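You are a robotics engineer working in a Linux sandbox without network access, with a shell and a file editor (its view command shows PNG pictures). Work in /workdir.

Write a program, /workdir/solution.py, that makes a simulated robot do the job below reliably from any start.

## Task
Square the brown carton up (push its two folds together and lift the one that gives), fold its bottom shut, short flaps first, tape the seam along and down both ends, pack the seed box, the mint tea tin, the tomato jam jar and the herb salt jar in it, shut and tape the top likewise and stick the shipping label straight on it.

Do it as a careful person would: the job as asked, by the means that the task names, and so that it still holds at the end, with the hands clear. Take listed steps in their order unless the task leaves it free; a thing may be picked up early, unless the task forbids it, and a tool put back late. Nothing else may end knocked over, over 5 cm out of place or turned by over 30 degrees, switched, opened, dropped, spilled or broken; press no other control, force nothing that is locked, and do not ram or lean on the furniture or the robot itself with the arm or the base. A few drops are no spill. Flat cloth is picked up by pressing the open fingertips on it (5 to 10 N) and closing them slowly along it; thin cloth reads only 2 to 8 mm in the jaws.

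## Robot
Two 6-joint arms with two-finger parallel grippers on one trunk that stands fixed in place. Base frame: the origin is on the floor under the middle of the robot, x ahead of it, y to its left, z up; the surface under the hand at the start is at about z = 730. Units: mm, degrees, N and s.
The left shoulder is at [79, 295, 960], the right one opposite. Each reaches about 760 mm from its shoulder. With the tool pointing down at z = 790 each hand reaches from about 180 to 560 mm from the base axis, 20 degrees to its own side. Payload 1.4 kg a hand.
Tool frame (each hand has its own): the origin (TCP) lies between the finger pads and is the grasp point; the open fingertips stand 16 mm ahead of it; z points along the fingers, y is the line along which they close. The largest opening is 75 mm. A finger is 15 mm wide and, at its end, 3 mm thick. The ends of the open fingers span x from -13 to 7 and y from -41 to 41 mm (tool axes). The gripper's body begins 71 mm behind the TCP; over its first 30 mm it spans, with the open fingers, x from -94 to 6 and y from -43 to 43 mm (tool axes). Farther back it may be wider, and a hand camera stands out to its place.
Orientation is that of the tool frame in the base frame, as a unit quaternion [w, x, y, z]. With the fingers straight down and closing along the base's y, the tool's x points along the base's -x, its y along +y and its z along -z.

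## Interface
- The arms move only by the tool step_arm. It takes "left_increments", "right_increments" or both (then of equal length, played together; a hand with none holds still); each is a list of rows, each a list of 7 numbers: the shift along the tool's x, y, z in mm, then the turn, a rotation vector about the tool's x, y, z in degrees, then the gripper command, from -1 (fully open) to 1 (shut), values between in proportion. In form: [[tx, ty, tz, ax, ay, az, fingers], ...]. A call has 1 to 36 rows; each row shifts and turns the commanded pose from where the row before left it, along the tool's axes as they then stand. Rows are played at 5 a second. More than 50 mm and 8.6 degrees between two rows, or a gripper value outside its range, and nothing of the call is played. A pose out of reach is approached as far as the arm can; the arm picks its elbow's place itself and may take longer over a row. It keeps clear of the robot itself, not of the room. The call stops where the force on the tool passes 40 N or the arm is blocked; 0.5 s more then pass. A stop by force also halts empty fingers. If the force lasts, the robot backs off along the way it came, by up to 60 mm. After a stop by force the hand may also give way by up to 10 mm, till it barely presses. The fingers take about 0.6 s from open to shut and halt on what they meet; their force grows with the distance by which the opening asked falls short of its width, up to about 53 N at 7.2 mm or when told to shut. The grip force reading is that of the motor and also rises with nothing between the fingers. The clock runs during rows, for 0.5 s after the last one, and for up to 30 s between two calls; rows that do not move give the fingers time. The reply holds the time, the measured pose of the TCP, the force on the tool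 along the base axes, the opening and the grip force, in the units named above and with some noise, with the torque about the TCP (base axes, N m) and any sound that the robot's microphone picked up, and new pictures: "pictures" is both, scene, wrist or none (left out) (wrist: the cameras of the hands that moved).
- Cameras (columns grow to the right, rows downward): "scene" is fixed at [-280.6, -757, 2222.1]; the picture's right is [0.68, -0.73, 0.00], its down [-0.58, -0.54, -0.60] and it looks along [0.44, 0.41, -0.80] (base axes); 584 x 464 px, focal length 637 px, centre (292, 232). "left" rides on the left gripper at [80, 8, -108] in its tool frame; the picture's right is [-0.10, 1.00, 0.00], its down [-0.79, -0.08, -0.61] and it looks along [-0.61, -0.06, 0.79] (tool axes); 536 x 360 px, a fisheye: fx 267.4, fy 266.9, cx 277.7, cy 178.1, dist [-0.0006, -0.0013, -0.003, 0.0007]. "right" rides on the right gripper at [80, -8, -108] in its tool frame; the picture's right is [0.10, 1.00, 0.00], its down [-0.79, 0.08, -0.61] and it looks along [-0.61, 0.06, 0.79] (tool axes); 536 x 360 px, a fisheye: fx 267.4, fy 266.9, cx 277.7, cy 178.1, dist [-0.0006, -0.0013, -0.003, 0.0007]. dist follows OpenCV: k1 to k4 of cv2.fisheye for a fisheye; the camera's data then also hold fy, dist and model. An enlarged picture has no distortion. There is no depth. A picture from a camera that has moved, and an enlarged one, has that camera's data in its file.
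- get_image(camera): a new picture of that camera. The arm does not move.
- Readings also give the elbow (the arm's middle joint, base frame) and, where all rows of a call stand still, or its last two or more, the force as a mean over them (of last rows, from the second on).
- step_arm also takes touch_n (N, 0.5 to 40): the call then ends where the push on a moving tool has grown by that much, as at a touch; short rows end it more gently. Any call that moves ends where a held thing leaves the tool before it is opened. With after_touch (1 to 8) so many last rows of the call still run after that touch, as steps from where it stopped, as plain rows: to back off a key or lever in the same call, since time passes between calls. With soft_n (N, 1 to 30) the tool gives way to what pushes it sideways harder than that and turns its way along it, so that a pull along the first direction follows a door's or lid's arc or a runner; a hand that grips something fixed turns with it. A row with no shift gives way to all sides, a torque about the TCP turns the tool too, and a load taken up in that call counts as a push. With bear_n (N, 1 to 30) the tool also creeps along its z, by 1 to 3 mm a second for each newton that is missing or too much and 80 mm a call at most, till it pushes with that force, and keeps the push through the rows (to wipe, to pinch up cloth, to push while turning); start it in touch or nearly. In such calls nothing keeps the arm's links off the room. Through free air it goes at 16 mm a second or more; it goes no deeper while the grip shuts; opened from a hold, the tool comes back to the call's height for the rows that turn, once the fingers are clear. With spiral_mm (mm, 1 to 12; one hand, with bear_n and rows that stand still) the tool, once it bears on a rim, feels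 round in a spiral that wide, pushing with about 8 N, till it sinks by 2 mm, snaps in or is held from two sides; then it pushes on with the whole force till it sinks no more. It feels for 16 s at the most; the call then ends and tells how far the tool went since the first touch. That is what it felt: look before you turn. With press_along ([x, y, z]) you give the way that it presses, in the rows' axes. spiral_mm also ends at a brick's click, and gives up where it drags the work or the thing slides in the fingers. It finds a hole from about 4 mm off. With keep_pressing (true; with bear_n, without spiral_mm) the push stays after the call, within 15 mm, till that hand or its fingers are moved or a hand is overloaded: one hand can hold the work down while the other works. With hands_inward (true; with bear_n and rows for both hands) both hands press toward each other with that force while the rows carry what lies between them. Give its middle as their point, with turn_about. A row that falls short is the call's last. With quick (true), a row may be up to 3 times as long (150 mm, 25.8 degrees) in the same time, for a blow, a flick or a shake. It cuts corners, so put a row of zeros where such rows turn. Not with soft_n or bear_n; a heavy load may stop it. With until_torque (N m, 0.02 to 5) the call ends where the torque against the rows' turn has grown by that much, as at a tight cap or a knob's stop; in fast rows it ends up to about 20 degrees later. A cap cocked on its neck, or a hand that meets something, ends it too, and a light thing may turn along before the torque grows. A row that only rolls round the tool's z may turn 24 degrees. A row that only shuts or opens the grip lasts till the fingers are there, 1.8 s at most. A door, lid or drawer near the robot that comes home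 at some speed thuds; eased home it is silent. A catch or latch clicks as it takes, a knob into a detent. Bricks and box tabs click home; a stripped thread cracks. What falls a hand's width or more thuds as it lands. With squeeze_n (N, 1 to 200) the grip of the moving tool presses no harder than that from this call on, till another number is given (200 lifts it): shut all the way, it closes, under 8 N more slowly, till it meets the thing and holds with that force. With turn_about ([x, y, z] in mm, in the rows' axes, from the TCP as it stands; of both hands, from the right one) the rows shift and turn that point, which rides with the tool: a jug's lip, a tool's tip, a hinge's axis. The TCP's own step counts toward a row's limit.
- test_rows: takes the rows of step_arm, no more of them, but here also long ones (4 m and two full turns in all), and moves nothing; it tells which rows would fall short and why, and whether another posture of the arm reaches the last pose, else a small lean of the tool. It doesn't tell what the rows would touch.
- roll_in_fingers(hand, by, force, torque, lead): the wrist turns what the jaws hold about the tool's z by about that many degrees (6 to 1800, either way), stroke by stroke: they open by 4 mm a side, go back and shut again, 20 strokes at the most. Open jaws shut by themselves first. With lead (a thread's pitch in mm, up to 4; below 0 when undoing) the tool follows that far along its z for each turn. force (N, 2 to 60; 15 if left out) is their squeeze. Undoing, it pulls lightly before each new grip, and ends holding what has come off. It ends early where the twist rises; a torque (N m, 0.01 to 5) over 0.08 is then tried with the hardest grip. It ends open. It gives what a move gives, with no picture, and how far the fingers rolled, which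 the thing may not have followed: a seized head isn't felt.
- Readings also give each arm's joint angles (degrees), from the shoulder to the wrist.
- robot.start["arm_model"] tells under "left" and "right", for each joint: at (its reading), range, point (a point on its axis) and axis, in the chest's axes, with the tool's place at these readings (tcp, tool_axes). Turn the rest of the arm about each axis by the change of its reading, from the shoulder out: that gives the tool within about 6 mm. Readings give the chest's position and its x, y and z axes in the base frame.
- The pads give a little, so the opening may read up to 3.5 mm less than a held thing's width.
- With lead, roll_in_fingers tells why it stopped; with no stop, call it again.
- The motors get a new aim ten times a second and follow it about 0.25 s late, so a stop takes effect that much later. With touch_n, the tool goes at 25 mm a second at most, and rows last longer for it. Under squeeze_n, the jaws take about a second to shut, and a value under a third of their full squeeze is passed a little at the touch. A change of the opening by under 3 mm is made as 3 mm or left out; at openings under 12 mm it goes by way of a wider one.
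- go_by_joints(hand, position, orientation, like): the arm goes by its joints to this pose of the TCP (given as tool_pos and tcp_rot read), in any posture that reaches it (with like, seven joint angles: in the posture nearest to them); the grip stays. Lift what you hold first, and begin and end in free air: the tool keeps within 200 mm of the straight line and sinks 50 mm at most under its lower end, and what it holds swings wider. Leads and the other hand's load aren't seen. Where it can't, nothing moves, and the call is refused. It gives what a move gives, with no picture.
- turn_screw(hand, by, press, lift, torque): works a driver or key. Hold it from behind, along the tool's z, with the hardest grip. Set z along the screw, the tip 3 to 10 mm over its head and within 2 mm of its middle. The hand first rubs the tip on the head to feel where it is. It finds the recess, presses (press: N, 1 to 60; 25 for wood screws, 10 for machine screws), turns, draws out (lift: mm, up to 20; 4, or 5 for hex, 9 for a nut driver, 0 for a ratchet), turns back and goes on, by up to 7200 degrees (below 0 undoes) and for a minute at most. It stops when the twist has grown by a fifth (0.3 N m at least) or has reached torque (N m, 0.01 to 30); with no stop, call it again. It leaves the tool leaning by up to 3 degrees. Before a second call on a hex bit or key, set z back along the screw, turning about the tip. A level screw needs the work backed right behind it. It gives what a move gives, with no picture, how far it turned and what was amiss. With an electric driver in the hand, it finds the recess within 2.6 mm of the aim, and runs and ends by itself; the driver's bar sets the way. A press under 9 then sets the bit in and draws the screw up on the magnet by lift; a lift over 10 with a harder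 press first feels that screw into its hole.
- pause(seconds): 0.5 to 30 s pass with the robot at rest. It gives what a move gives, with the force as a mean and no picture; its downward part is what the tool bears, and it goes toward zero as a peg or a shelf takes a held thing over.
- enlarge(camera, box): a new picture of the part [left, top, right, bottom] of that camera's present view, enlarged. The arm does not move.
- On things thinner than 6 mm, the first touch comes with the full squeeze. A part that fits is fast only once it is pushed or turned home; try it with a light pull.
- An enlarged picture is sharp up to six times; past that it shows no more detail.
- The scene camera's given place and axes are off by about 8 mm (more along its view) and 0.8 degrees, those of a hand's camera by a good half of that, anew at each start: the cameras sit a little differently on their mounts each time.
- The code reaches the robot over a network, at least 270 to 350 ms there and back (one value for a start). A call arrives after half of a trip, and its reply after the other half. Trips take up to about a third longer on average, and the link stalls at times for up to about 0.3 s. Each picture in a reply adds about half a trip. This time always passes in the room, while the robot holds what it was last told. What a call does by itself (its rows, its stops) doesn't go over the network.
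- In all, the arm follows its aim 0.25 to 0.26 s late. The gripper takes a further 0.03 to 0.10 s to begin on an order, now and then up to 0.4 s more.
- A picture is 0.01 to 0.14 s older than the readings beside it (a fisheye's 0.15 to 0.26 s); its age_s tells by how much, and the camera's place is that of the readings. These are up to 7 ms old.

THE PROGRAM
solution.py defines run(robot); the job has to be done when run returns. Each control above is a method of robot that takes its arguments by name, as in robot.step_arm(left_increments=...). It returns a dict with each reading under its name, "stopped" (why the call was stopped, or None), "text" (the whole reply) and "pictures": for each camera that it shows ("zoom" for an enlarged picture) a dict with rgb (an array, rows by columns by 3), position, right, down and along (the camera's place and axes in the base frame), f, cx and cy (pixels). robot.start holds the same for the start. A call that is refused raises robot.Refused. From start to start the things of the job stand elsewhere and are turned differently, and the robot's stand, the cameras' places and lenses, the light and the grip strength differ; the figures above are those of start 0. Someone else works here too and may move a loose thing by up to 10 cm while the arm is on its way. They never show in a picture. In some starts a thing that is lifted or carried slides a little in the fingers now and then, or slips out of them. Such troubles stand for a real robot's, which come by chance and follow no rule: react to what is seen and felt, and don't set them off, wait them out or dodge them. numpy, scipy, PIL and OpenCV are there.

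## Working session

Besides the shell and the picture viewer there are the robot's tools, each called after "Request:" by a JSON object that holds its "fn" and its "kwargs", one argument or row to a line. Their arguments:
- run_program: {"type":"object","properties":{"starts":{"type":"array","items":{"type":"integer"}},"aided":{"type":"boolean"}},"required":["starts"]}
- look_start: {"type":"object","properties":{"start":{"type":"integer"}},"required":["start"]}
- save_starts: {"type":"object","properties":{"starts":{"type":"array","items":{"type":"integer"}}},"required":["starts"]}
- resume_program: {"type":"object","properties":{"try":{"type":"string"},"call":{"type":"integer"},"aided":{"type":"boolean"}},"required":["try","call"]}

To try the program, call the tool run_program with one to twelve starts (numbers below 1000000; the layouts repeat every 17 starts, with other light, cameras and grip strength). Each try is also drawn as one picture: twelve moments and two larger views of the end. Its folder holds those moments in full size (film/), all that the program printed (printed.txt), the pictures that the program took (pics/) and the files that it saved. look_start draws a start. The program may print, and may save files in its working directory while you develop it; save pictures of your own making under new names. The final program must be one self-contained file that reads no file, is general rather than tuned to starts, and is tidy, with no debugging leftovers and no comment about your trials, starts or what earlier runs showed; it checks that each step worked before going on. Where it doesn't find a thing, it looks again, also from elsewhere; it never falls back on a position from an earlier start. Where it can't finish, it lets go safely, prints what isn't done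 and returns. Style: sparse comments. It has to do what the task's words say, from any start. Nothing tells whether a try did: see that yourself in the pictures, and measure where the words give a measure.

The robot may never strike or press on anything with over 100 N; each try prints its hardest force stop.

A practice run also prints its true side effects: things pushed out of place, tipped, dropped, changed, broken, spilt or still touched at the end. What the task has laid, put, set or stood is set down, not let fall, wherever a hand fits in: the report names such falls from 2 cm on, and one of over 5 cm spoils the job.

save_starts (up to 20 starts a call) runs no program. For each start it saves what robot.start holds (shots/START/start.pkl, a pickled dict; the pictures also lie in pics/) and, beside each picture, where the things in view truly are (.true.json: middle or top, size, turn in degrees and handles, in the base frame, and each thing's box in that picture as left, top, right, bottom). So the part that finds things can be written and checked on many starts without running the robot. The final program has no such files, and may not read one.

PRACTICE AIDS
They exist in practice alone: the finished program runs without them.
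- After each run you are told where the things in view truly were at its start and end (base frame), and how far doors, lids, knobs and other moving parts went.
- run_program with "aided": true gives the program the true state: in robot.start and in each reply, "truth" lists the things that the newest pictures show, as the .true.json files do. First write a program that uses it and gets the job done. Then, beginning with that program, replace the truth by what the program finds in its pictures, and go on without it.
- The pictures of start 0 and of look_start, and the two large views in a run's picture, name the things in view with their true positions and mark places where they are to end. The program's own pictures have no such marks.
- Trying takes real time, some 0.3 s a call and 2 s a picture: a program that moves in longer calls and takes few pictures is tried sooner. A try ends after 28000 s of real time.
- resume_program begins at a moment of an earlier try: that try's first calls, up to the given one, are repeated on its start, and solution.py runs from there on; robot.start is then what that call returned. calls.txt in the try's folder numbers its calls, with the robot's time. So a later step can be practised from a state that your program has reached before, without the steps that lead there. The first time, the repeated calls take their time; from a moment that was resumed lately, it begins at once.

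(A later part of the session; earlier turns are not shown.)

```bash
cd /workdir; cat src/a_geom.py src/b_arm.py
```

```text
"""Build a carton, pack it, seal it and label it. Units: mm, degrees, N."""
import itertools
from collections import namedtuple
from functools import cached_property

import cv2
import numpy as np
from scipy.optimize import least_squares

X, Y, Z = np.eye(3)
TABLE = 730.0


class Trouble(Exception):
    """A step did not work."""


class Slipped(Trouble):
    """The held thing left the fingers."""


# ---------------------------------------------------------------- geometry

def vec(*a):
    return np.array(a, float)


def unit(v):
    v = np.asarray(v, float)
    return v / np.maximum(np.linalg.norm(v, axis=-1, keepdims=True), 1e-9)


def cos(deg):
    return np.cos(np.radians(deg))


def sin(deg):
    return np.sin(np.radians(deg))


def wrap(deg, period=360):
    return (deg + period / 2) % period - period / 2


def spin(v):
    return cv2.Rodrigues(np.radians(np.asarray(v, float)))[0]


def rot(axis, deg):
    return spin(np.asarray(axis) * float(deg))


def rotvec(R):
    return np.degrees(cv2.Rodrigues(np.ascontiguousarray(R))[0].ravel())


def axes(z, x):
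    z = unit(z)
    x = unit(x - z * (z @ x))
    return np.column_stack([x, np.cross(z, x), z])


def pose(p=(0, 0, 0), R=None):
    T = np.eye(4)
    T[:3, 3] = p
    if R is not None:
        T[:3, :3] = R
    return T


def frame(x, y, yaw, z=TABLE):
    return pose((x, y, z), rot(Z, yaw))


def planar(T):
    return vec(T[0, 3], T[1, 3], np.degrees(np.arctan2(T[1, 0], T[0, 0])))


def inv(T):
    return pose(-T[:3, :3].T @ T[:3, 3], T[:3, :3].T)


def apply(T, p):
    return np.asarray(p, float) @ T[:3, :3].T + T[:3, 3]


def shifted(T, d):
    return pose(T[:3, 3] + d, T[:3, :3])


def blend(A, B, t):
    return pose(A[:3, 3] + t * (B[:3, 3] - A[:3, 3]), A[:3, :3] @ spin(t * rotvec(A[:3, :3].T @ B[:3, :3])))


def gap(A, B):
    return np.linalg.norm(A[:3, 3] - B[:3, 3]), np.linalg.norm(rotvec(A[:3, :3].T @ B[:3, :3]))


def pointing(azimuth, tilt, roll=0):
    """Tool axes: tilted from straight down towards the azimuth, with the camera underneath at roll 0."""
    return rot(Z, azimuth) @ rot(Y, 180 - tilt) @ rot(Z, roll)


DOWN = pointing(0, 0)


class Part:
    """A convex prism: a counter-clockwise outline in the xy plane of T, from z0 to z1."""

    def __init__(self, outline, z0, z1, colour, T=None):
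        self.outline, self.z0, self.z1, self.colour = np.asarray(outline, float), z0, z1, colour
        self.T = pose() if T is None else T

    def moved(self, T):
        return Part(self.outline, self.z0, self.z1, self.colour, T @ self.T)

    def corners(self):
        return apply(self.T, [(x, y, z) for z in (self.z0, self.z1) for x, y in self.outline])

    @cached_property
    def planes(self):
        along = unit(np.roll(self.outline, -1, 0) - self.outline)
        out = np.c_[along[:, 1], -along[:, 0]]
        normals = np.vstack([np.c_[out, np.zeros(len(out))], -Z, Z]) @ self.T[:3, :3].T
        return normals, np.r_[(out * self.outline).sum(1), -self.z0, self.z1] + normals @ self.T[:3, 3]

    def distance(self, points):
        normals, offsets = self.planes
        d = points @ normals.T - offsets
        side, end = d[:, :-2].max(1), d[:, -2:].max(1)
        return np.where((side > 0) & (end > 0), np.hypot(side, end), np.maximum(side, end))

    def blocks(self, eye, points):
        """Which of the segments from the eye to the points pass through the part."""
        normals, offsets = self.planes
        slope = (points - eye) @ normals.T
        t = (offsets - normals @ eye) / np.where(abs(slope) < 1e-9, 1e-9, slope)
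        enter = np.where(slope < 0, t, 0).max(1)
        return enter < np.where(slope >= 0, t, 1).min(1).clip(max=1)


def block(xs, ys, zs, colour=None, T=None):
    (x0, x1), (y0, y1) = sorted(xs), sorted(ys)
    return Part([(x0, y0), (x1, y0), (x1, y1), (x0, y1)], *sorted(zs), colour, T)


def cylinder(radius, zs, colour, centre=(0, 0)):
    a = np.arange(0, 360, 15)
    return Part(np.c_[cos(a), sin(a)] * radius * 1.005 + centre, *zs, colour)


def placed(parts, T):
    return [p.moved(T) for p in parts]


def corners_of(parts):
    return np.vstack([p.corners() for p in parts])


def grid(xs, ys, zs=(TABLE,)):
    return np.array(list(itertools.product(xs, ys, zs)), float)


# ---------------------------------------------------------------- arms

SIDE = {'left': 1.0, 'right': -1.0}
OTHER = {'left': 'right', 'right': 'left'}
Q_LOW, Q_HIGH = vec(-148, -88, 2, -88, 2, -118), vec(173, 118, 175, 88, 178, 118)
JOINT_STIFFNESS = vec(250, 400, 250, 20, 15, 9)  # N m per radian
SAG = vec(0, 2.1, 0, 3.9, 13, 0)  # degrees that the readings miss, per metre of the hand's lever
TIP = vec(0, 0, 16)
BODY = [block((-200, 130), (-440, 440), (600, 860)), block((-105, -25), (-40, 40), (865, 1800))]

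# A tool pose, and the force that the tool is to exert at one of its points.
Aim = namedtuple('Aim', 'T force at', defaults=((0, 0, 0), (0, 0, 0)))


def touch(F, place, R, point=TIP, force=(0, 0, 0)):
    """Bring a point of the tool to a place; place, tool axes and force are given in the frame F."""
    return Aim(F @ pose(vec(*place) - R @ point, R), F[:3, :3] @ force, point)


def beads(a, b, radius):
    n = int(np.linalg.norm(np.subtract(b, a)) / radius) + 2
    return np.c_[np.linspace(a, b, n), np.full(n, radius)]


def balls_at(T, balls):
    return np.c_[apply(T, balls[:, :3]), balls[:, 3]]


EMPTY = np.zeros((0, 4))
FINGER = np.array([(3, 12, 4), (-4, 12, 4), (1, 2, 6), (-10, 0, 5), (-1, -12, 8), (-18, -12, 7), (-3, -30, 11),
                   (-22, -28, 10), (-38, -30, 8), (-6, -52, 13), (-30, -50, 13), (-55, -50, 12), (-84, -58, 11)], float)
PALM = np.vstack([beads((-8, y, -77), (-80, y, -77), 16) for y in (-29, 0, 29)]
                 + [beads((-44, 0, -100), (-44, 0, -166), 31), beads((-10, 0, -137), (70, 0, -128), 9), [(87, 0, -120, 19)]])


def hand_balls(opening):
    x, z, r = FINGER.T
    return np.vstack([np.c_[x, s * (opening / 2 + 0.8 * r), z, r] for s in (1, -1)] + [PALM])


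class Arm:
    def __init__(self, name):
        self.name, s = name, SIDE[name]
        self.base = pose((60, 300 * s, 919))
        self.points = np.array([(60, 0, 919), (80, 0, 960), (80, 0, 1224), (325, 0, 1284), (399, 0, 1284), (434, 0, 1284)]) + 300 * s * Y
        self.joint_axes = [-s * Z, Y, Y, Y, s * Z, -s * X]
        self.tool = pose((565.3, 300 * s, 1240), axes(X, -Z))
        self.mount, self.cmd, self.read = pose(), None, None
        self.set_errors(np.zeros(18))
        self.opening = 75.0
        self.release()

    def release(self):
        self.load, self.carried = [], EMPTY

    def set_errors(self, e):
        """How the true arm differs from its readings: at the base, in the joints and at the camera."""
        self.errors = np.array(e)
        self.base_error = self.base @ pose(e[:3], spin(e[3:6] - Y)) @ inv(self.base)
        self.joint_error = self.errors[6:12]
        self.camera = shifted(self.mount, e[12:15]) @ pose(R=spin(e[15:18]))

    def chain(self, q):
        R, p, joints = np.eye(3), np.zeros(3), []
        for point, axis, angle in zip(self.points, self.joint_axes, q - vec(0, 0, 90, 0, 90, 0)):
            pivot = R @ point + p
            joints.append((pivot, R @ axis))
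            R = R @ rot(axis, angle)
            p = pivot - R @ point
        return pose(p, R) @ self.tool, joints

    def solve(self, T):
        """Joint angles for a pose as read, and how many degrees they keep from the limits."""
        s, x, z = SIDE[self.name], T[:3, 0], T[:3, 2]
        w = T[:3, 3] - 166.3 * z - 44 * x - vec(60, 300 * s, 960)
        azimuth = np.arctan2(w[1], w[0])
        out, across = vec(np.cos(azimuth), np.sin(azimuth), 0), vec(-np.sin(azimuth), np.cos(azimuth), 0)
        pitch = np.arctan2(-z[2], z @ out)
        pitch += 2 * np.pi * (pitch < -0.75 * np.pi)
        ahead, under = out * np.cos(pitch) - Z * np.sin(pitch), -out * np.sin(pitch) - Z * np.cos(pitch)
        yaw = np.arcsin(np.clip(z @ across, -1, 1))
        roll = np.arctan2(-under @ T[:3, 1], under @ x)
        r, h = (w - 74 * ahead) @ out - 20, (w - 74 * ahead)[2]
        reach = np.hypot(r, h)
        bend = np.arccos(np.clip((reach ** 2 - 264 ** 2 - 252.24 ** 2) / (2 * 264 * 252.24), -1, 1))
        shoulder = np.arctan2(r, h) - np.arctan2(252.24 * np.sin(bend), 264 + 252.24 * np.cos(bend))
        q = np.degrees([-s * azimuth, shoulder, bend, pitch - shoulder - bend, s * yaw, -s * roll]) + vec(0, 0, 13.76, 76.24, 90, 0)
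        return q, min((q - Q_LOW).min(), (Q_HIGH - q).min(), (516 - reach) / 2)

    def torques(self, q, loads):
        T, joints = self.chain(q)
        pivots, directions = map(np.array, zip(*joints))
        return sum((np.cross(apply(T, at) - pivots, f) * directions).sum(1) for f, at in loads) / 1000

    def sag(self, q):
        return SAG * self.torques(q, [(-Z, (-44, 0, -110))])

    def true(self, q, sag=None):
        return self.base_error @ self.chain(q + self.joint_error + (self.sag(q) if sag is None else sag))[0]

    def now(self):
        return self.true(self.solve(self.read)[0])

    def joints_for(self, aim):
        """Joint angles to command so that the soft joints end at the aim, and their margin."""
        aim = aim if isinstance(aim, Aim) else Aim(aim)
        q, margin = self.solve(inv(self.base_error) @ aim.T)
        loads = [(f, at) for f, at in self.load + [aim[1:]] if any(f)]
        q = q - self.joint_error - self.sag(q) + (np.degrees(self.torques(q, loads) / JOINT_STIFFNESS) if loads else 0)
        return q, min(margin + 2, (q - Q_LOW).min(), (Q_HIGH - q).min()) if q[2] > 30 else min(margin, 2)

    def balls(self, q, opening=None, carried=None):
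        """Spheres (x, y, z, radius) that fill the arm, the hand and what it carries."""
        T, joints = self.true(q), self.chain(q + self.joint_error)[1]
        p = [pivot for pivot, _ in joints]
        knee = p[3] - 215 * rot(joints[2][1], 13.76) @ unit(p[3] - p[2])
        hand = np.vstack([hand_balls(self.opening if opening is None else opening), self.carried if carried is None else carried])
        return np.vstack([beads(p[1] + 0.3 * (p[2] - p[1]), p[2], 40), beads(p[2], knee, 45), beads(knee, p[3], 38),
                          beads(p[3], p[4], 40), beads(p[4] - 30 * joints[4][1], p[4] + 30 * joints[4][1], 34),
                          balls_at(T, hand)])

    def balls_now(self):
        return self.balls(self.solve(self.read)[0])


def clearance(balls, parts):
    return min([(p.distance(balls[:, :3]) - balls[:, 3]).min() for p in parts], default=999)


def spacing(a, b):
    d2 = (a[:, :3] ** 2).sum(1)[:, None] + (b[:, :3] ** 2).sum(1) - 2 * a[:, :3] @ b[:, :3].T
    return (np.sqrt(d2.clip(0)) - a[:, 3:] - b[:, 3]).min()


class Motion:
    """Moves the arms in true coordinates and keeps track of what stands on the table."""

    def __init__(self, robot):
        self.robot, self.heard, self.things = robot, [], {}
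        self.arms = {h: Arm(h) for h in SIDE}
        self.left, self.right = self.arms.values()
        self.take(robot.start)
        for arm in self.arms.values():
            arm.cmd = arm.read

    def take(self, reply):
        self.reply = reply
        for h, arm in self.arms.items():
            w, *v = reply[h + '_tcp_rot']
            arm.read = pose(reply[h + '_tool_pos'], rot(unit(v), 2 * np.degrees(np.arctan2(np.linalg.norm(v), w))))
        for line in reply['text'].splitlines():
            if line.startswith('heard:'):
                self.heard += [sound.strip() for sound in line[6:].split(',')]

    def width(self, hand):
        return self.reply[hand + '_width']

    def force(self, hand):
        return vec(*self.reply.get(hand + '_mean force', self.reply[hand + '_force']))

    def play(self, paths, openings=None, **options):
        """Play commanded poses, one a row."""
        count = max(map(len, paths.values()))
        for first in range(0, count, 36):
            rows = {h: [] for h in paths}
            for h, i in itertools.product(paths, range(first, min(first + 36, count))):
                arm, T = self.arms[h], paths[h][min(i, len(paths[h]) - 1)]
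                if openings and h in openings:
                    arm.opening = openings[h][min(i, len(openings[h]) - 1)]
                mm, deg = gap(arm.cmd, T)
                T = blend(arm.cmd, T, min(1, 49 / max(mm, 1), 8.5 / max(deg, 1)))
                step, arm.cmd = inv(arm.cmd) @ T, T
                rows[h].append([*step[:3, 3].tolist(), *rotvec(step[:3, :3]).tolist(), float(1 - arm.opening / 37.5)])
            self.take(self.robot.step_arm(**{h + '_increments': r for h, r in rows.items()}, **options))
            stopped, text = self.reply['stopped'], self.reply['text']
            if stopped or 'out of reach' in text or 'would meet' in text:
                for h in paths:
                    if stopped or any(line.startswith(h) and 'short by' in line for line in text.splitlines()):
                        self.arms[h].cmd = self.arms[h].read
                if stopped:
                    raise (Slipped if 'left the tool' in stopped else Trouble)(stopped)

    def tip(self, hand, point=TIP):
        return apply(self.arms[hand].now(), point)

    def move(self, mm=25, deg=6, hold=0, openings=None, **goals):
        """Go through the aims on straight lines, both hands in step."""
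        goals = {h: g if isinstance(g, list) else [g] for h, g in goals.items()}
        paths, now = {h: [] for h in goals}, {h: self.arms[h].cmd for h in goals}
        for k in range(max(map(len, goals.values()))):
            to = {h: self.arms[h].chain(self.arms[h].joints_for(g[min(k, len(g) - 1)])[0])[0] for h, g in goals.items()}
            n = int(np.ceil(max(max(np.divide(gap(now[h], to[h]), (mm, deg))) for h in goals) + 0.01))
            for h in goals:
                paths[h] += [blend(now[h], to[h], (i + 1) / n) for i in range(n)]
            now = to
        self.play({h: p + p[-1:] * hold for h, p in paths.items()}, openings)

    def jaws(self, hand, *openings, hold=3, **options):
        self.play({hand: [self.arms[hand].cmd] * (len(openings) + hold)}, {hand: openings}, **options)

    def rest(self, seconds):
        self.take(self.robot.pause(seconds=seconds))

    def rise(self, *hands, by=60, mm=20):
        self.move(mm=mm, **{h: shifted(self.arms[h].now(), by * Z) for h in hands})

    def obstacles(self, *but):
        return [p for name, parts in self.things.items() if name not in but for p in parts]

    def room(self, hand, q, parts, other=None, opening=None):
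        """The least distance of an arm at these angles from the table, the robot and the parts."""
        balls = self.arms[hand].balls(q, opening)
        least = min((balls[:, 2] - balls[:, 3]).min() - TABLE, clearance(balls, parts + BODY))
        return least if other is None else min(least, spacing(balls, other))

    def travel(self, hand, goal, opening=None, hold=0, speed=1.0):
        """Go to the aim in joint space, over or round whatever is in the way."""
        arm = self.arms[hand]
        arm.opening = arm.opening if opening is None else opening
        parts, other = self.obstacles(), self.arms[OTHER[hand]].balls_now()
        start, end = arm.solve(arm.cmd)[0], arm.joints_for(goal)[0]
        room = lambda q: self.room(hand, q, parts, other)
        need = min(25, room(start) - 3, room(end) - 3)

        def between(a, b, step):
            return list(np.linspace(a, b, int(abs(b - a).max() / step) + 2)[1:])

        def raised(q, up, back):
            T = shifted(arm.true(q), up * Z + back * unit((arm.base[:3, 3] - arm.true(q)[:3, 3]) * (1, 1, 0)))
            return np.clip(arm.joints_for(T)[0], Q_LOW + 3, Q_HIGH - 3)

        def routes():
            yield []
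            for up, back in ((50, 0), (100, 20), (170, 60), (60, 100), (240, 120)):
                a, b = raised(start, up, back), raised(end, up, back)
                yield from ([raised((start + end) / 2, up, back)], [a], [b], [a, b])
            for turn, up in itertools.product((start[0], end[0], 0, -25), (0, 100)):
                home = vec(turn, -15, 90, 70, 90, (start[5] + end[5]) / 2)
                yield [raised(start, up, 0), home, raised(end, up, 0)]

        best = -np.inf, None
        for via in routes():
            stops, least = [start, *via, end], np.inf
            for q in (q for a, b in zip(stops, stops[1:]) for q in between(a, b, 4)):
                least = min(least, room(q))
                if least < best[0]:
                    break
            best = max(best, (least, stops), key=lambda r: r[0])
            if least >= need:
                break
        if best[0] < min(need, 0) - 10:
            raise Trouble(f'the {hand} arm has no free way')
        dense = [arm.chain(q)[0] for a, b in zip(best[1], best[1][1:]) for q in between(a, b, 0.5)]
        length = np.cumsum([max(np.divide(gap(A, B), (40 * speed, 7.5 * speed))) for A, B in zip([arm.cmd] + dense, dense)])
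        t = np.linspace(0, 1, int(length[-1] * 1.2) + 3)[1:]
        rows = np.searchsorted(length, length[-1] * (t - 0.35 * sin(360 * t) / np.pi / 2)).clip(max=len(dense) - 1)
        self.play({hand: [dense[i] for i in rows[:-1]] + dense[-1:] * (hold + 1)})
```

```bash
cd /workdir; cat src/d_shapes.py src/e_look.py src/f_poses.py
```

```text
# ---------------------------------------------------------------- the things

CARD, FLAP = 3.5, 80.0
WIDE, LONG, HIGH = 80.0, 115.0, 50.5  # half of the carton's inner sizes
OPEN, BEGUN, TENT, SHUT = (0, 0, 0, 0), (0, 65, 0, 65), (52, 88, 52, 88), (90, 90, 90, 90)


def carton(square=90, upper=OPEN, lower=OPEN):
    """The carton about its middle, open along z. Its flaps (front, left, back, right) are folded in by the angles."""
    across, parts = WIDE * vec(sin(square), -cos(square), 0), []
    sides = ((-across, 180), (LONG * Y, square), (across, 0), (-LONG * Y, 180 + square))
    for k, (middle, facing) in enumerate(sides):
        S, half, height = pose(middle, rot(Z, facing)), (LONG, WIDE)[k % 2], HIGH - CARD * (k % 2)
        parts.append(block((0, CARD), (-half, half), (-height, height), 'card', S))
        for s, angle in ((1, upper[k]), (-1, lower[k])):
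            parts.append(block((0, CARD), (3 - half, half - 3), (0, s * FLAP), 'card', S @ pose(s * height * Z, rot(Y, -s * angle))))
    return parts


def lying(square):
    """The carton on its front wall, about the middle of that wall, with its bottom towards the robot."""
    return placed(carton(square), pose((0, -WIDE * cos(square), CARD + WIDE * sin(square)), rot(Y, -90)))


def on_side(v):
    return placed(lying(v[3]), frame(*v[:3]))


ON_FLAPS, ON_BOTTOM = 2 * HIGH + FLAP, 2 * HIGH + CARD  # heights of the upper creases


def standing(top):
    """The shape of the carton on end at (x, y, yaw, square, four flap angles)."""
    return lambda v: placed(carton(v[3], v[4:], OPEN if top == ON_FLAPS else SHUT), frame(*v[:3], TABLE + top - HIGH))


def at(parts):
    """The shape of parts that stand on the table at (x, y, yaw)."""
    return lambda v: placed(parts, frame(*v[:3]))


def jar(radius, height, colour):
    return [cylinder(radius - 1, (0, height - 12), colour), cylinder(radius, (height - 12, height), 'gold')]


def resting(parts, R):
    """The parts turned by R and set on the table about their middle."""
    corners = corners_of(parts) @ R.T
    low, high = corners.min(0), corners.max(0)
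    return placed(parts, pose(-vec(*(low + high)[:2] / 2, low[2]), R))


FLAT = lying(2)
SEED, TIN, JAM, SALT = 'seed box', 'mint tea tin', 'tomato jam jar', 'herb salt jar'
ITEMS = {
    SEED: [block((-24, 24), (-37.5, 37.5), (0, 30), 'yellow')],
    SALT: jar(23, 58, 'green'),
    JAM: jar(26, 62, 'red'),
    TIN: [block((-26, 26), (-26, 26), (0, 52), 'blue'), block((-27, 27), (-27, 27), (52, 64), 'blue')],
}
UPRIGHT = np.eye(3)
FALLEN = {SEED: [rot(Y, 90), rot(X, 90)], TIN: [rot(X, 90)], SALT: [rot(X, 90), rot(X, 180)], JAM: [rot(X, 90), rot(X, 180)]}

# The tape gun on its side, x from the handle to the roller.
GUN = [block((-153, -34), (-28, -6), (11, 45), 'red'), cylinder(53, (5, 53), 'tape', (35, 9)), cylinder(12, (4, 54), 'dark', (141.5, -49))]
GUN_BALLS = np.vstack([beads((-140, -17, 28), (-30, -17, 28), 18), beads((75, -35, 29), (135, -42, 29), 24),
                       [(35 + 28 * cos(a), 9 + 28 * sin(a), 29, 27) for a in range(0, 360, 45)]])
ROLLER = vec(141.5, -49, 29)

# The label on its feeder, x pointing away from the edge that stands free.
LABEL = [block((-57, 57), (-38, 38), (74.7, 75), 'white')]
FEEDER = [block((-26, 83), (-58, 58), (0, 74), 'dark')]


def beyond(edge):
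    """The instruction card that leans at the back of the table, and the room behind the table."""
    return [block((0, 200), (-470, 60), (0, 310), T=pose((edge + 420, 0, TABLE), rot(Y, 28))), block((edge + 560, 1500), (-1000, 1000), (TABLE, 1500))]


# ---------------------------------------------------------------- looking

# A thing's shape as it rests, its place (x, y, yaw) and how sure that is.
Seen = namedtuple('Seen', 'parts place score')
NOTHING = Seen(None, None, 0)


def around(place, radius, step=12):
    offsets = np.arange(-radius, radius + 1, step)
    return grid(place[0] + offsets, place[1] + offsets)


def facing(views, parts):
    return [v for v in views if v.sees(corners_of(parts)).any()]


def examine(parts, place, views, slack=(20, 20, 25)):
    """Fit a loose thing near the place."""
    views = facing(views, at(parts)(place))
    if not views:
        return NOTHING
    found = fit(at(parts), place, views, slack, (18, 8, 4), 6)
    colours = filled(parts, views, vec(*found.values[:2], TABLE)[None], found.values[2])[0]
    return Seen(parts, found.values, np.sqrt(found.quality * colours) * min(found.points / 25, 1))


def find_label(views, spots):
    best = NOTHING
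    top = [block((-20, 55), (-36, 36), (74, 75), 'white')] + [block(*sides, (74, 75), 'dark') for sides in (((-20, 80), (42, 54)), ((-20, 80), (-54, -42)), ((62, 80), (-50, 50)))]
    for place in likely_places(top, views, spots, range(-90, 91, 15), 5, 15):
        found = fit(at(LABEL), place, facing(views, at(LABEL)(place)) or views, (15, 15, 12), (18, 8, 3), 6, 'dark')
        best = max(best, Seen(LABEL + FEEDER, found.values, found.quality * min(found.points / 40, 1)), key=lambda s: s.score)
    return best


class Looking(Motion):
    def __init__(self, robot):
        super().__init__(robot)
        self.dice, self.known, self.blank = np.random.default_rng(0), {}, {}
        self.correction, self.edge = pose(), 130
        pictures = robot.start['pictures']
        for h, arm in self.arms.items():
            arm.mount = arm.camera = inv(arm.read) @ View(pictures[h]).T
            self.blank[h] = View(pictures[h], arm, arm.balls_now())
        self.scene = View(pictures['scene'])

    def view(self, camera, picture=None):
        picture = picture or self.robot.get_image(camera=camera)['pictures'][camera]
        return View(picture, self.arms.get(camera), np.vstack([arm.balls_now() for arm in self.arms.values()]), self.correction if camera == 'scene' else pose())

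    def overview(self, points):
        """The scene camera's view of the points, enlarged."""
        size = vec(*self.scene.rgb.shape[1::-1])
        pixels = self.scene.project(points).clip(0, size)
        half = size * np.clip((np.ptp(pixels, axis=0) / size).max() / 2 + 0.05, 0.12, 0.5)
        middle = ((pixels.min(0) + pixels.max(0)) / 2).clip(half, size - half)
        if half[0] > 0.42 * size[0]:
            return self.view('scene')
        return self.view('scene', self.robot.enlarge(camera='scene', box=np.r_[middle - half, middle + half].astype(int).tolist())['pictures']['zoom'])

    def glance(self, points, hands=SIDE):
        """Pictures of the points from where the cameras are now."""
        views = [self.overview(points)]
        for h in hands:
            blank = self.blank[h]
            blank.T = self.arms[h].now() @ self.arms[h].camera
            if blank.sees(points).mean() > 0.2:
                views.append(self.view(h))
        return views

    def park(self, *hands, clear_of=None):
        """Take the hands back, if possible out of the scene camera's sight of the given points."""
        for h in hands:
            arm = self.arms[h]
            here = arm.solve(arm.cmd)[0]

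            def cost(q):
                if clear_of is None:
                    return abs(q[0] + 12)
                balls, rays = arm.balls(q), unit(clear_of - self.scene.T[:3, 3])
                miss = np.linalg.norm(np.cross(balls[:, None, :3] - self.scene.T[:3, 3], rays), axis=2) - balls[:, 3:]
                return (miss.min(0) < 15).mean() + abs(q[0] + 12) / 700

            q = min((vec(turn, -12, 100, 75, 90, 0) for turn in (-12, -35, -60, -85, -110)), key=cost)
            if abs(here - q).max() > 3:
                self.travel(h, arm.true(q), hold=2 * (clear_of is not None))

    def viewpoints(self, hand, points, distance):
        """Free postures from which the hand's camera sees some of the points, and which it sees."""
        arm, blank, middle = self.arms[hand], self.blank[hand], points.mean(0)
        parts, other = self.obstacles(), self.arms[OTHER[hand]].balls_now()
        bearing = np.degrees(np.arctan2(*(middle - arm.base[:3, 3])[1::-1]))
        found = []
        for _ in range(1500):
            turn, tilt, roll, u, v, away = self.dice.uniform((-75, -15, -115, -0.5, -0.5, distance[0]), (75, 65, 115, 0.5, 0.1, distance[1]))
            T = pose(R=pointing(bearing + turn, tilt, roll))
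            ray = (T @ arm.mount)[:3, :3] @ unit((u, v, 1))
            T = shifted(T, middle - ray * away - (T @ arm.mount)[:3, 3])
            q, margin = arm.joints_for(T)
            if ray[2] < -0.5 and margin > 6 and self.room(hand, q, parts, other) > 35:
                blank.T = T @ arm.mount
                sees = blank.sees(points) > 0.9
                for part in parts:
                    sees &= (part.distance(points) < 0) | ~part.blocks(blank.T[:3, 3], points)
                found.append((q, sees))
                if len(found) == 120:
                    break
        return found

    def look(self, hand, points, count=1, distance=(240, 380), variety=0.15):
        """Pictures of the points from several sides."""
        arm, options = self.arms[hand], self.viewpoints(hand, points, distance)
        here, chosen, wanted = arm.solve(arm.cmd)[0], [], np.ones(len(points))

        def worth(option):
            q, sees = option
            new = min([np.linalg.norm(q - c) for c in chosen], default=0)
            return (sees * wanted).sum() / wanted.sum() + variety * new / 100 - 0.1 * np.linalg.norm(q - here) / 100 * (not chosen)

        for _ in range(min(count, len(options))):
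            q, sees = max(options, key=worth)
            options = [o for o in options if o[0] is not q]
            chosen.append(q)
            wanted *= np.where(sees, 0.6, 1)
        views = []
        while chosen:
            here = chosen.pop(int(np.argmin([abs(q - here).max() for q in chosen])))
            self.travel(hand, arm.true(here), hold=2)
            views.append(self.view(hand))
        return views

    def note(self, name, seen):
        self.known[name], self.things[name] = seen, at(seen.parts)(seen.place)
        return frame(*seen.place)

    def vacant(self, spots, name, room=10):
        """Those of the spots that lie on the table and are not taken by another thing."""
        free = spots[:, 0] > self.edge
        for part in self.obstacles(name, 'beyond'):
            free &= part.distance(spots + 8 * Z) > room
        return spots[free]

    def search(self, name, views, spots, fallen=False):
        spots = self.vacant(spots, name)
        if name == 'label':
            return find_label(views, spots)
        if name == 'gun':
            shapes = [(GUN, range(0, 360, 15))]
        else:
            shapes = [(ITEMS[name], {SEED: range(0, 180, 20), TIN: range(0, 90, 22)}.get(name, [0]))]
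            shapes += [(resting(ITEMS[name], R), range(0, 360, 20)) for R in FALLEN[name] if fallen]
        found = [examine(parts, place, views) for parts, yaws in shapes for place in likely_places(parts, views, spots, yaws, 4)]
        return max(found, key=lambda seen: seen.score, default=NOTHING)

    def whole_table(self):
        return grid(np.arange(self.edge + 15, self.edge + 480, 14), np.arange(-760, 480, 14))

    def seek(self, name, views=(), fallen=False):
        """Find a thing anywhere on the table, with more pictures if need be."""
        views, strips = list(views), [('left', 330), ('left', 60), ('right', -200), ('right', -520)]
        expected = self.known[name].place[1] if name in self.known else -520 if name == 'gun' else 200
        strips = sorted(strips, key=lambda s: abs(s[1] - expected))
        best = self.search(name, views, self.whole_table(), fallen) if views else NOTHING
        for hand, y in strips:
            if best.score > 0.42:
                break
            self.park(OTHER[hand])
            views += self.look(hand, grid(self.edge + np.arange(40, 440, 60), y + np.arange(-150, 151, 60)), 2, (280, 420))
            best = self.search(name, views, self.whole_table(), fallen)
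        if best.score < 0.3:
            raise Trouble(f'the {name} is nowhere to be seen')
        return self.note(name, best)

    def survey(self):
        """Find the flat carton, calibrate the arms and the scene camera on it and find what stands around it."""
        first = [self.view(c, p) for c, p in self.robot.start['pictures'].items()]
        spots = grid(range(200, 620, 15), range(-360, 100, 15))
        for _ in range(3):
            guess = likely_places(FLAT, first, spots, range(-48, 49, 8))[0]
            self.things = {'all': [block((130, 1200), (-900, 900), (TABLE, 825)), block((guess[0] + 230, 1200), (-900, 200), (TABLE, 1100))]}
            rim = apply(frame(*guess), [p for p in grid(np.linspace(-130, 130, 5), np.linspace(-275, 115, 7), [15]) if max(abs(p[0]) / 130, abs(p[1] + 80) / 195) == 1])
            views = []
            for hand, ys, count in (('right', -np.arange(300, 560, 50), 1), ('left', np.arange(130, 500, 50), 2)):
                self.park(OTHER[hand], clear_of=rim)
                views += self.look(hand, rim, 6, (250, 400), 0.5)
                views += self.look(hand, grid(guess[0] + np.arange(-150, 220, 50), guess[1] + ys), count, (280, 420))
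            self.park('left', clear_of=rim)
            first = [self.view('scene')]
            flat = calibrate([self.left, self.right], views, at(FLAT), likely_places(FLAT, views, spots, range(-48, 49, 8))[0])
            if flat.quality > 0.55:
                return self.take_stock(flat.values, views, first[0])
        raise Trouble('the flat carton is nowhere to be seen')

    def take_stock(self, place, views, scene):
        self.things = {}
        C = self.note('carton', Seen(FLAT, place, 1))
        xs = np.arange(100, 450, 5)
        strip = grid(xs, range(-500, 300, 20))
        bare = np.where(np.min([p.distance(strip) for p in self.things['carton']], 0) > 25, share(views, 'plain', strip), np.nan)
        bare = np.ma.masked_invalid(bare.reshape(len(xs), -1)).mean(1).filled(0)
        self.edge = max(xs[np.cumsum(0.45 - bare).argmax()] + 3, 130)
        self.things['beyond'] = beyond(self.edge)
        spots = grid(self.edge + np.arange(48, 340, 16), np.arange(-100, 400, 16))
        ring = 48 * np.array([(cos(a), sin(a), 0) for a in range(0, 360, 45)])
        self.ground = spots[(np.nan_to_num(share(views, 'plain', spots[:, None] + ring)).min(1) > 0.45) | (spots[:, 1] < 220)]
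        for name in ('gun', 'label', *ITEMS):
            self.seek(name, views)
        parts = [p for name in ('carton', 'gun', *ITEMS) for p in self.things[name]]
        moved = lambda v: C @ pose(v[:3], spin(v[3:])) @ inv(C)
        error = fit(lambda v: placed(parts, moved(v)), np.zeros(6), [scene], (15, 15, 12, 0.8, 0.8, 2), (45, 20, 10, 5), 6)
        self.correction = inv(moved(error.values))
        self.scene.T = self.correction @ self.scene.T
        return error


# ---------------------------------------------------------------- how the hands meet the carton

# What one hand has to reach in a step: aims(frame, option) for one of the options.
Reach = namedtuple('Reach', 'hand aims options opening carried beside', defaults=((0,), 0, EMPTY, None))


def tip_on_flat(C, hand, force=0, drag=(0, 0), up=0, tilt=20):
    s = SIDE[hand]
    spot = apply(C, (0, -80 + 135 * s, (9, 12)[s < 0] + up))
    bearing = np.degrees(np.arctan2(spot[1] - 300 * s, spot[0] - 60))
    return touch(pose(), spot, pointing(bearing, tilt), vec(7, 0, 16), (*drag, -force))


def tip_at_fold(C, hand, y, z, tilt, force=(0, 0), lean=10):
    s = SIDE[hand]
    return touch(C, (0, y, z), rot(X, -s * tilt) @ rot(Y, -lean) @ DOWN, vec(4, -3 * s, 16), (0, *force))


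def tips_at_folds(C, left_up, right_up, force, left_tilt, right_tilt):
    """Both tips on the folds, with the walls that meet on the table raised by the angles."""
    left = vec(-121 + 2 * LONG * cos(left_up), 2 * LONG * sin(left_up))
    right = vec(-121 - 2 * WIDE * cos(right_up), 2 * WIDE * sin(right_up))
    push = unit(right - left) * force
    under = (3 + left_up / 5) * min(left_up / 12, 1) - 1
    return (tip_at_fold(C, 'left', left[0] - 2, left[1] - under, left_tilt, push),
            tip_at_fold(C, 'right', right[0] - 3 * sin(right_up), right[1] - 3 - 7 * sin(right_up), right_tilt, -push))


OPENING = ((12, 0, 22, 33, 8), (10, 10, 20, 30, 12), (5, 22, 17, 22, 20), (0, 32, 14, 15, 25), (0, 45, 10, 15, 25), (0, 60, 6, 18, 25))
OVERFOLD = ((0, 73, 5, 25, 15), (12, 72, 6, 32, 15), (25, 70, 6, 38, 15), (30, 80, 6, 42, 12), (33, 90, 6, 45, 10), (35, 98, 5, 50, 10), (36, 105, 5, 52, 10))
UNFOLD = ((33, 90, 4, 48, 10), (25, 85, 4, 42, 10), (15, 85, 3, 42, 10), (6, 85, 2, 40, 10), (0, 82, 0, 36, 10), (0, 65, 0, 36, 10))

# Standing the tube up: its angle, the share of the way, the hand's roll and the lift.
RAISING = ((0, 0, 28, 0), (10, 0, 28, 0), (20, 0.02, 28, 0), (30, 0.07, 30, 8), (40, 0.25, 45, 15), (50, 0.51, 60, 18),
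           (60, 0.78, 72, 22), (70, 1, 80, 25), (72, 1, 80, 6))
LOWERING = ((80, 1, 80, 3), (90, 1, 80, 3))


def slanted(slant, back):
    along = vec(cos(slant), -sin(slant), 0)
    return pose(-back * along, axes(along, np.cross(Z, along)))


def raising_entry(C, slant, back=0):
    return C @ pose((-117, 25, 2 * WIDE + 1.5 * CARD), rot(Y, 28)) @ slanted(slant, back)


def raising_grip(start, end, angle, way, roll, up, slant, back=0):
    """The left hand on the upper bottom flap; start and end are the frames of the lying and the standing tube."""
    foot = blend(start @ pose((HIGH + FLAP, 0, 0)), end @ pose((-61, 0, 0)), way)
    hinge = rot(Y, angle) @ (-2 * HIGH - FLAP, 25, 2 * WIDE + 1.5 * CARD) + up * Z
    return foot @ pose(hinge, rot(Y, roll)) @ pose(-66 * X) @ slanted(slant, back)


def side_grip(C, hand, x, z, turn, out=0, force=0):
    """A fingertip's corner on an end wall, which may swing about it."""
    s = SIDE[hand]
    R = rot(Y, turn) @ rot(X, -s * (45 if s > 0 else 32)) @ rot(Y, -25) @ DOWN
    return touch(C, (x, s * (LONG + CARD + out), z), R, vec(7, -3 * s, 16), (0, -s * force, 0))


TURNS = {'left': (0, -12, 12, -24), 'right': (-8, -20, 4, -32)}


# The following frames lie on the carton's axis, at the height of the long flaps' creases.

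def short_push(C, hand, angle, turn, force=0):
    """Both open fingertips on a short flap."""
    s, radius = SIDE[hand], np.interp(angle, (90, 120), (62, 54))
    normal = vec(0, s * cos(angle), sin(angle))
    R = rot(normal, turn) @ pointing(-90 * s, np.interp(angle, (60, 90, 120), (44, 42, 38)))
    spot = vec(0, s * (LONG - radius * sin(angle)), radius * cos(angle) - CARD) + CARD * normal
    return touch(C, spot, R, min((vec(-8, 0, 16), vec(7, 0, 16)), key=lambda edge: R @ edge @ normal), -force * normal)


def back_pinch(C, angle, tilt, back=0, up=0):
    R = rot(Y, -angle) @ pointing(-90, tilt)
    return touch(C, vec(WIDE, 80, up) + rot(Y, -angle) @ (CARD / 2, 0, 47) - back * R[:, 2], R, vec(7, 0, 16))


def truing_pinch(C, hand, square, tilt, back=0):
    """The left hand on the front flap or the right hand on the back flap of the skewed carton."""
    s, R = SIDE[hand], pointing(-90 * SIDE[hand], tilt)
    return touch(C, s * vec(-WIDE * sin(square) - CARD / 2, 45 + WIDE * cos(square), 0) + (52 + back) * Z, R)


def iron(C, z):
    """The right hand's tip on one short flap and its heel on the other."""
    return touch(C, (-24, 0, z), pointing(88, 39, 180), vec(-52, 0, -22))


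def back_press(C, z, force=(0, 0, 0)):
    return touch(C, (28, -15, z), pointing(88, 29, 180), vec(-8, 0, 16), force)


def front_hook(C, angle, up=0, force=(0, 0, 0), y=48):
    return touch(C, vec(-WIDE, y, up) + rot(Y, angle) @ (-CARD, 0, 58), pointing(-90, 58), vec(7, -22, 16), force)


def bridge(C, z, tilt, force=0):
    """The left hand's open fingers on both long flaps."""
    return touch(C, (0, 70, CARD + z), pointing(-90, tilt), vec(7, 0, 16), (0, 0, -force))


def corner_pin(C, z, way, force=0):
    return touch(C, (64, 75, CARD + z), pointing(*way, -90), TIP, (0, 0, -force))


GUN_GRIP = pose((-48, -17, 27), rot(Z, 180) @ DOWN)


def roller_at(C, y, z, slope, force=(0, 0), grip=GUN_GRIP):
    """The gun in the plane of the seam, its roller's middle at y and z over the top; at slope 90 it points down."""
    G = C @ pose((0, y, CARD + z), rot(X, slope - 90) @ axes(-X, -Z)) @ pose(-ROLLER)
    return Aim(G @ grip, C[:3, :3] @ (0, *force), apply(inv(grip), ROLLER))


def label_pinch(F, tilt, x=0, z=0):
    """F is the label's frame, on its face."""
    return F @ pose((x - 54, 0, z + 2), pointing(0, tilt, 90))


def label_seat(C, side):
    return C @ pose((40 * side, 0, CARD), rot(Z, -90))


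def holding(hand, *grips):
    return Reach(hand, lambda C, turn: [side_grip(C, hand, x, z, turn, *k) for x, z in grips for k in ((30,), (0, 11))], TURNS[hand])


SLANTS = (60, 68, 52, 76)
SQUARED = pose((-2, -28, 0))  # how the wall on the table moves while the carton is opened
PIVOTS = (((-50, -62), (-40, -31), (-15, 4), (-5, 14), (-5, -48)), ((-27, -98), (-15, -66), (0, -43), (0, -87)))

SLIDING = [Reach(h, lambda C, tilt, h=h: [tip_on_flat(C, h, 8, tilt=tilt), tip_on_flat(C, h, up=60, tilt=tilt)], (20, 28)) for h in SIDE]
TAKING_UP = Reach('left', lambda C, slant: [raising_entry(C, slant, 70), raising_entry(C, slant), raising_grip(C, C, *RAISING[3], slant)], SLANTS, 75)
PUTTING_DOWN = Reach('left', lambda C, slant: [raising_grip(shifted(C, -ON_FLAPS * Z), shifted(C, -ON_FLAPS * Z), *k, slant) for k in (RAISING[-2], LOWERING[-1])], SLANTS, 45)
TRUING = {h: Reach(h, lambda C, tilt, h=h: [truing_pinch(C, h, a, tilt, b) for a, b in ((78, 50), (108, 0), (92, 50))], (40, 30, 50, 20), 30) for h in SIDE}
SHORT_FLAPS = {h: Reach(h, lambda C, turn, h=h: [short_push(C, h, a, turn, 3 * (a > 0)) for a in (-18, 30, 80, 115)], (0, 8, -8, 16, -16, 24), 40) for h in SIDE}
PINCHING = Reach('left', lambda C, tilt: [back_pinch(C, a, tilt, b) for a, b in ((-4, 50), (0, 0), (45, 0), (76, 0), (76, 45))], (75, 82, 68, 88), 10)
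IRONING = Reach('right', lambda C, _: [iron(C, 100), iron(C, -8), back_press(C, 70), back_press(C, CARD, (-3, 0, -24))])
HOOKING = Reach('left', lambda C, _: [front_hook(C, -10, 45), front_hook(C, 20, 0, (6, 0, -3)), front_hook(C, 90, 0, (0, 0, -20))], (0,), 44)
BRIDGING = Reach('left', lambda C, tilt: [bridge(C, 70, tilt), bridge(C, 0, tilt, 21)], (32, 40, 48, 24), 60)
ROLLING = Reach('right', lambda C, _: [roller_at(C, *k) for k in ((130, -58, 39, (-5, -3)), (135, 12, 39, (3, -5)), (160, -40, 54), (-170, -40, 120),
                                                               (-130, -55, 120, (6, 0)), (-100, 12, 85, (0, -9)))], (0,), 22, balls_at(inv(GUN_GRIP), GUN_BALLS))
PINNING = Reach('left', lambda C, way: [corner_pin(C, 2, way, 14), corner_pin(C, 40, way)], ((-140, 54), (-130, 56), (-137, 60), (-125, 58)), beside=ROLLING)
CARRYING = {h: holding(h, (0, -34)) for h in SIDE}
TURNING = {h: holding(h, PIVOTS[0][0], PIVOTS[0][3], PIVOTS[1][0]) for h in SIDE}

# What a step asks of the carton's place: the hands' reach, the room on the table and how far it may stand over the edge.
Task = namedtuple('Task', 'reaches yaws xs ys overhang', defaults=((-84, 84), (-119, 119), -8))
SQUARING = Task([
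    Reach('left', lambda C, slant: TAKING_UP.aims(C @ SQUARED, slant), SLANTS, 75),
    Reach('left', lambda C, _: [tip_at_fold(C, 'left', 100, 0, 8, (0, -5)), tip_at_fold(C, 'left', 104, 45, 33, (-40, -4))] + [tips_at_folds(C, *k)[0] for k in (OVERFOLD[0], OVERFOLD[-1], UNFOLD[-1])]),
    Reach('right', lambda C, _: [tip_at_fold(C, 'right', -283, 0, 8), tip_at_fold(C, 'right', -283, 0, 8, (28, -12))] + [tips_at_folds(C, *k)[1] for k in (OPENING[3], OVERFOLD[-1])]),
], (0, -8, 8, 16), (-131, 131), (-275, 115), 30)
FOLDING = Task([PINCHING, IRONING, HOOKING, *SHORT_FLAPS.values(), *CARRYING.values()], (0, -8, 8))
STANDING_UP = FOLDING._replace(reaches=FOLDING.reaches + [PUTTING_DOWN, *TRUING.values()])
TAPING = Task([ROLLING, PINNING, BRIDGING, *CARRYING.values()], (36, 31, 41, 26))
TURNING_OVER = Task([*TURNING.values(), *CARRYING.values()], (0, -8, 8, 16), (-135, 115), overhang=30)
```

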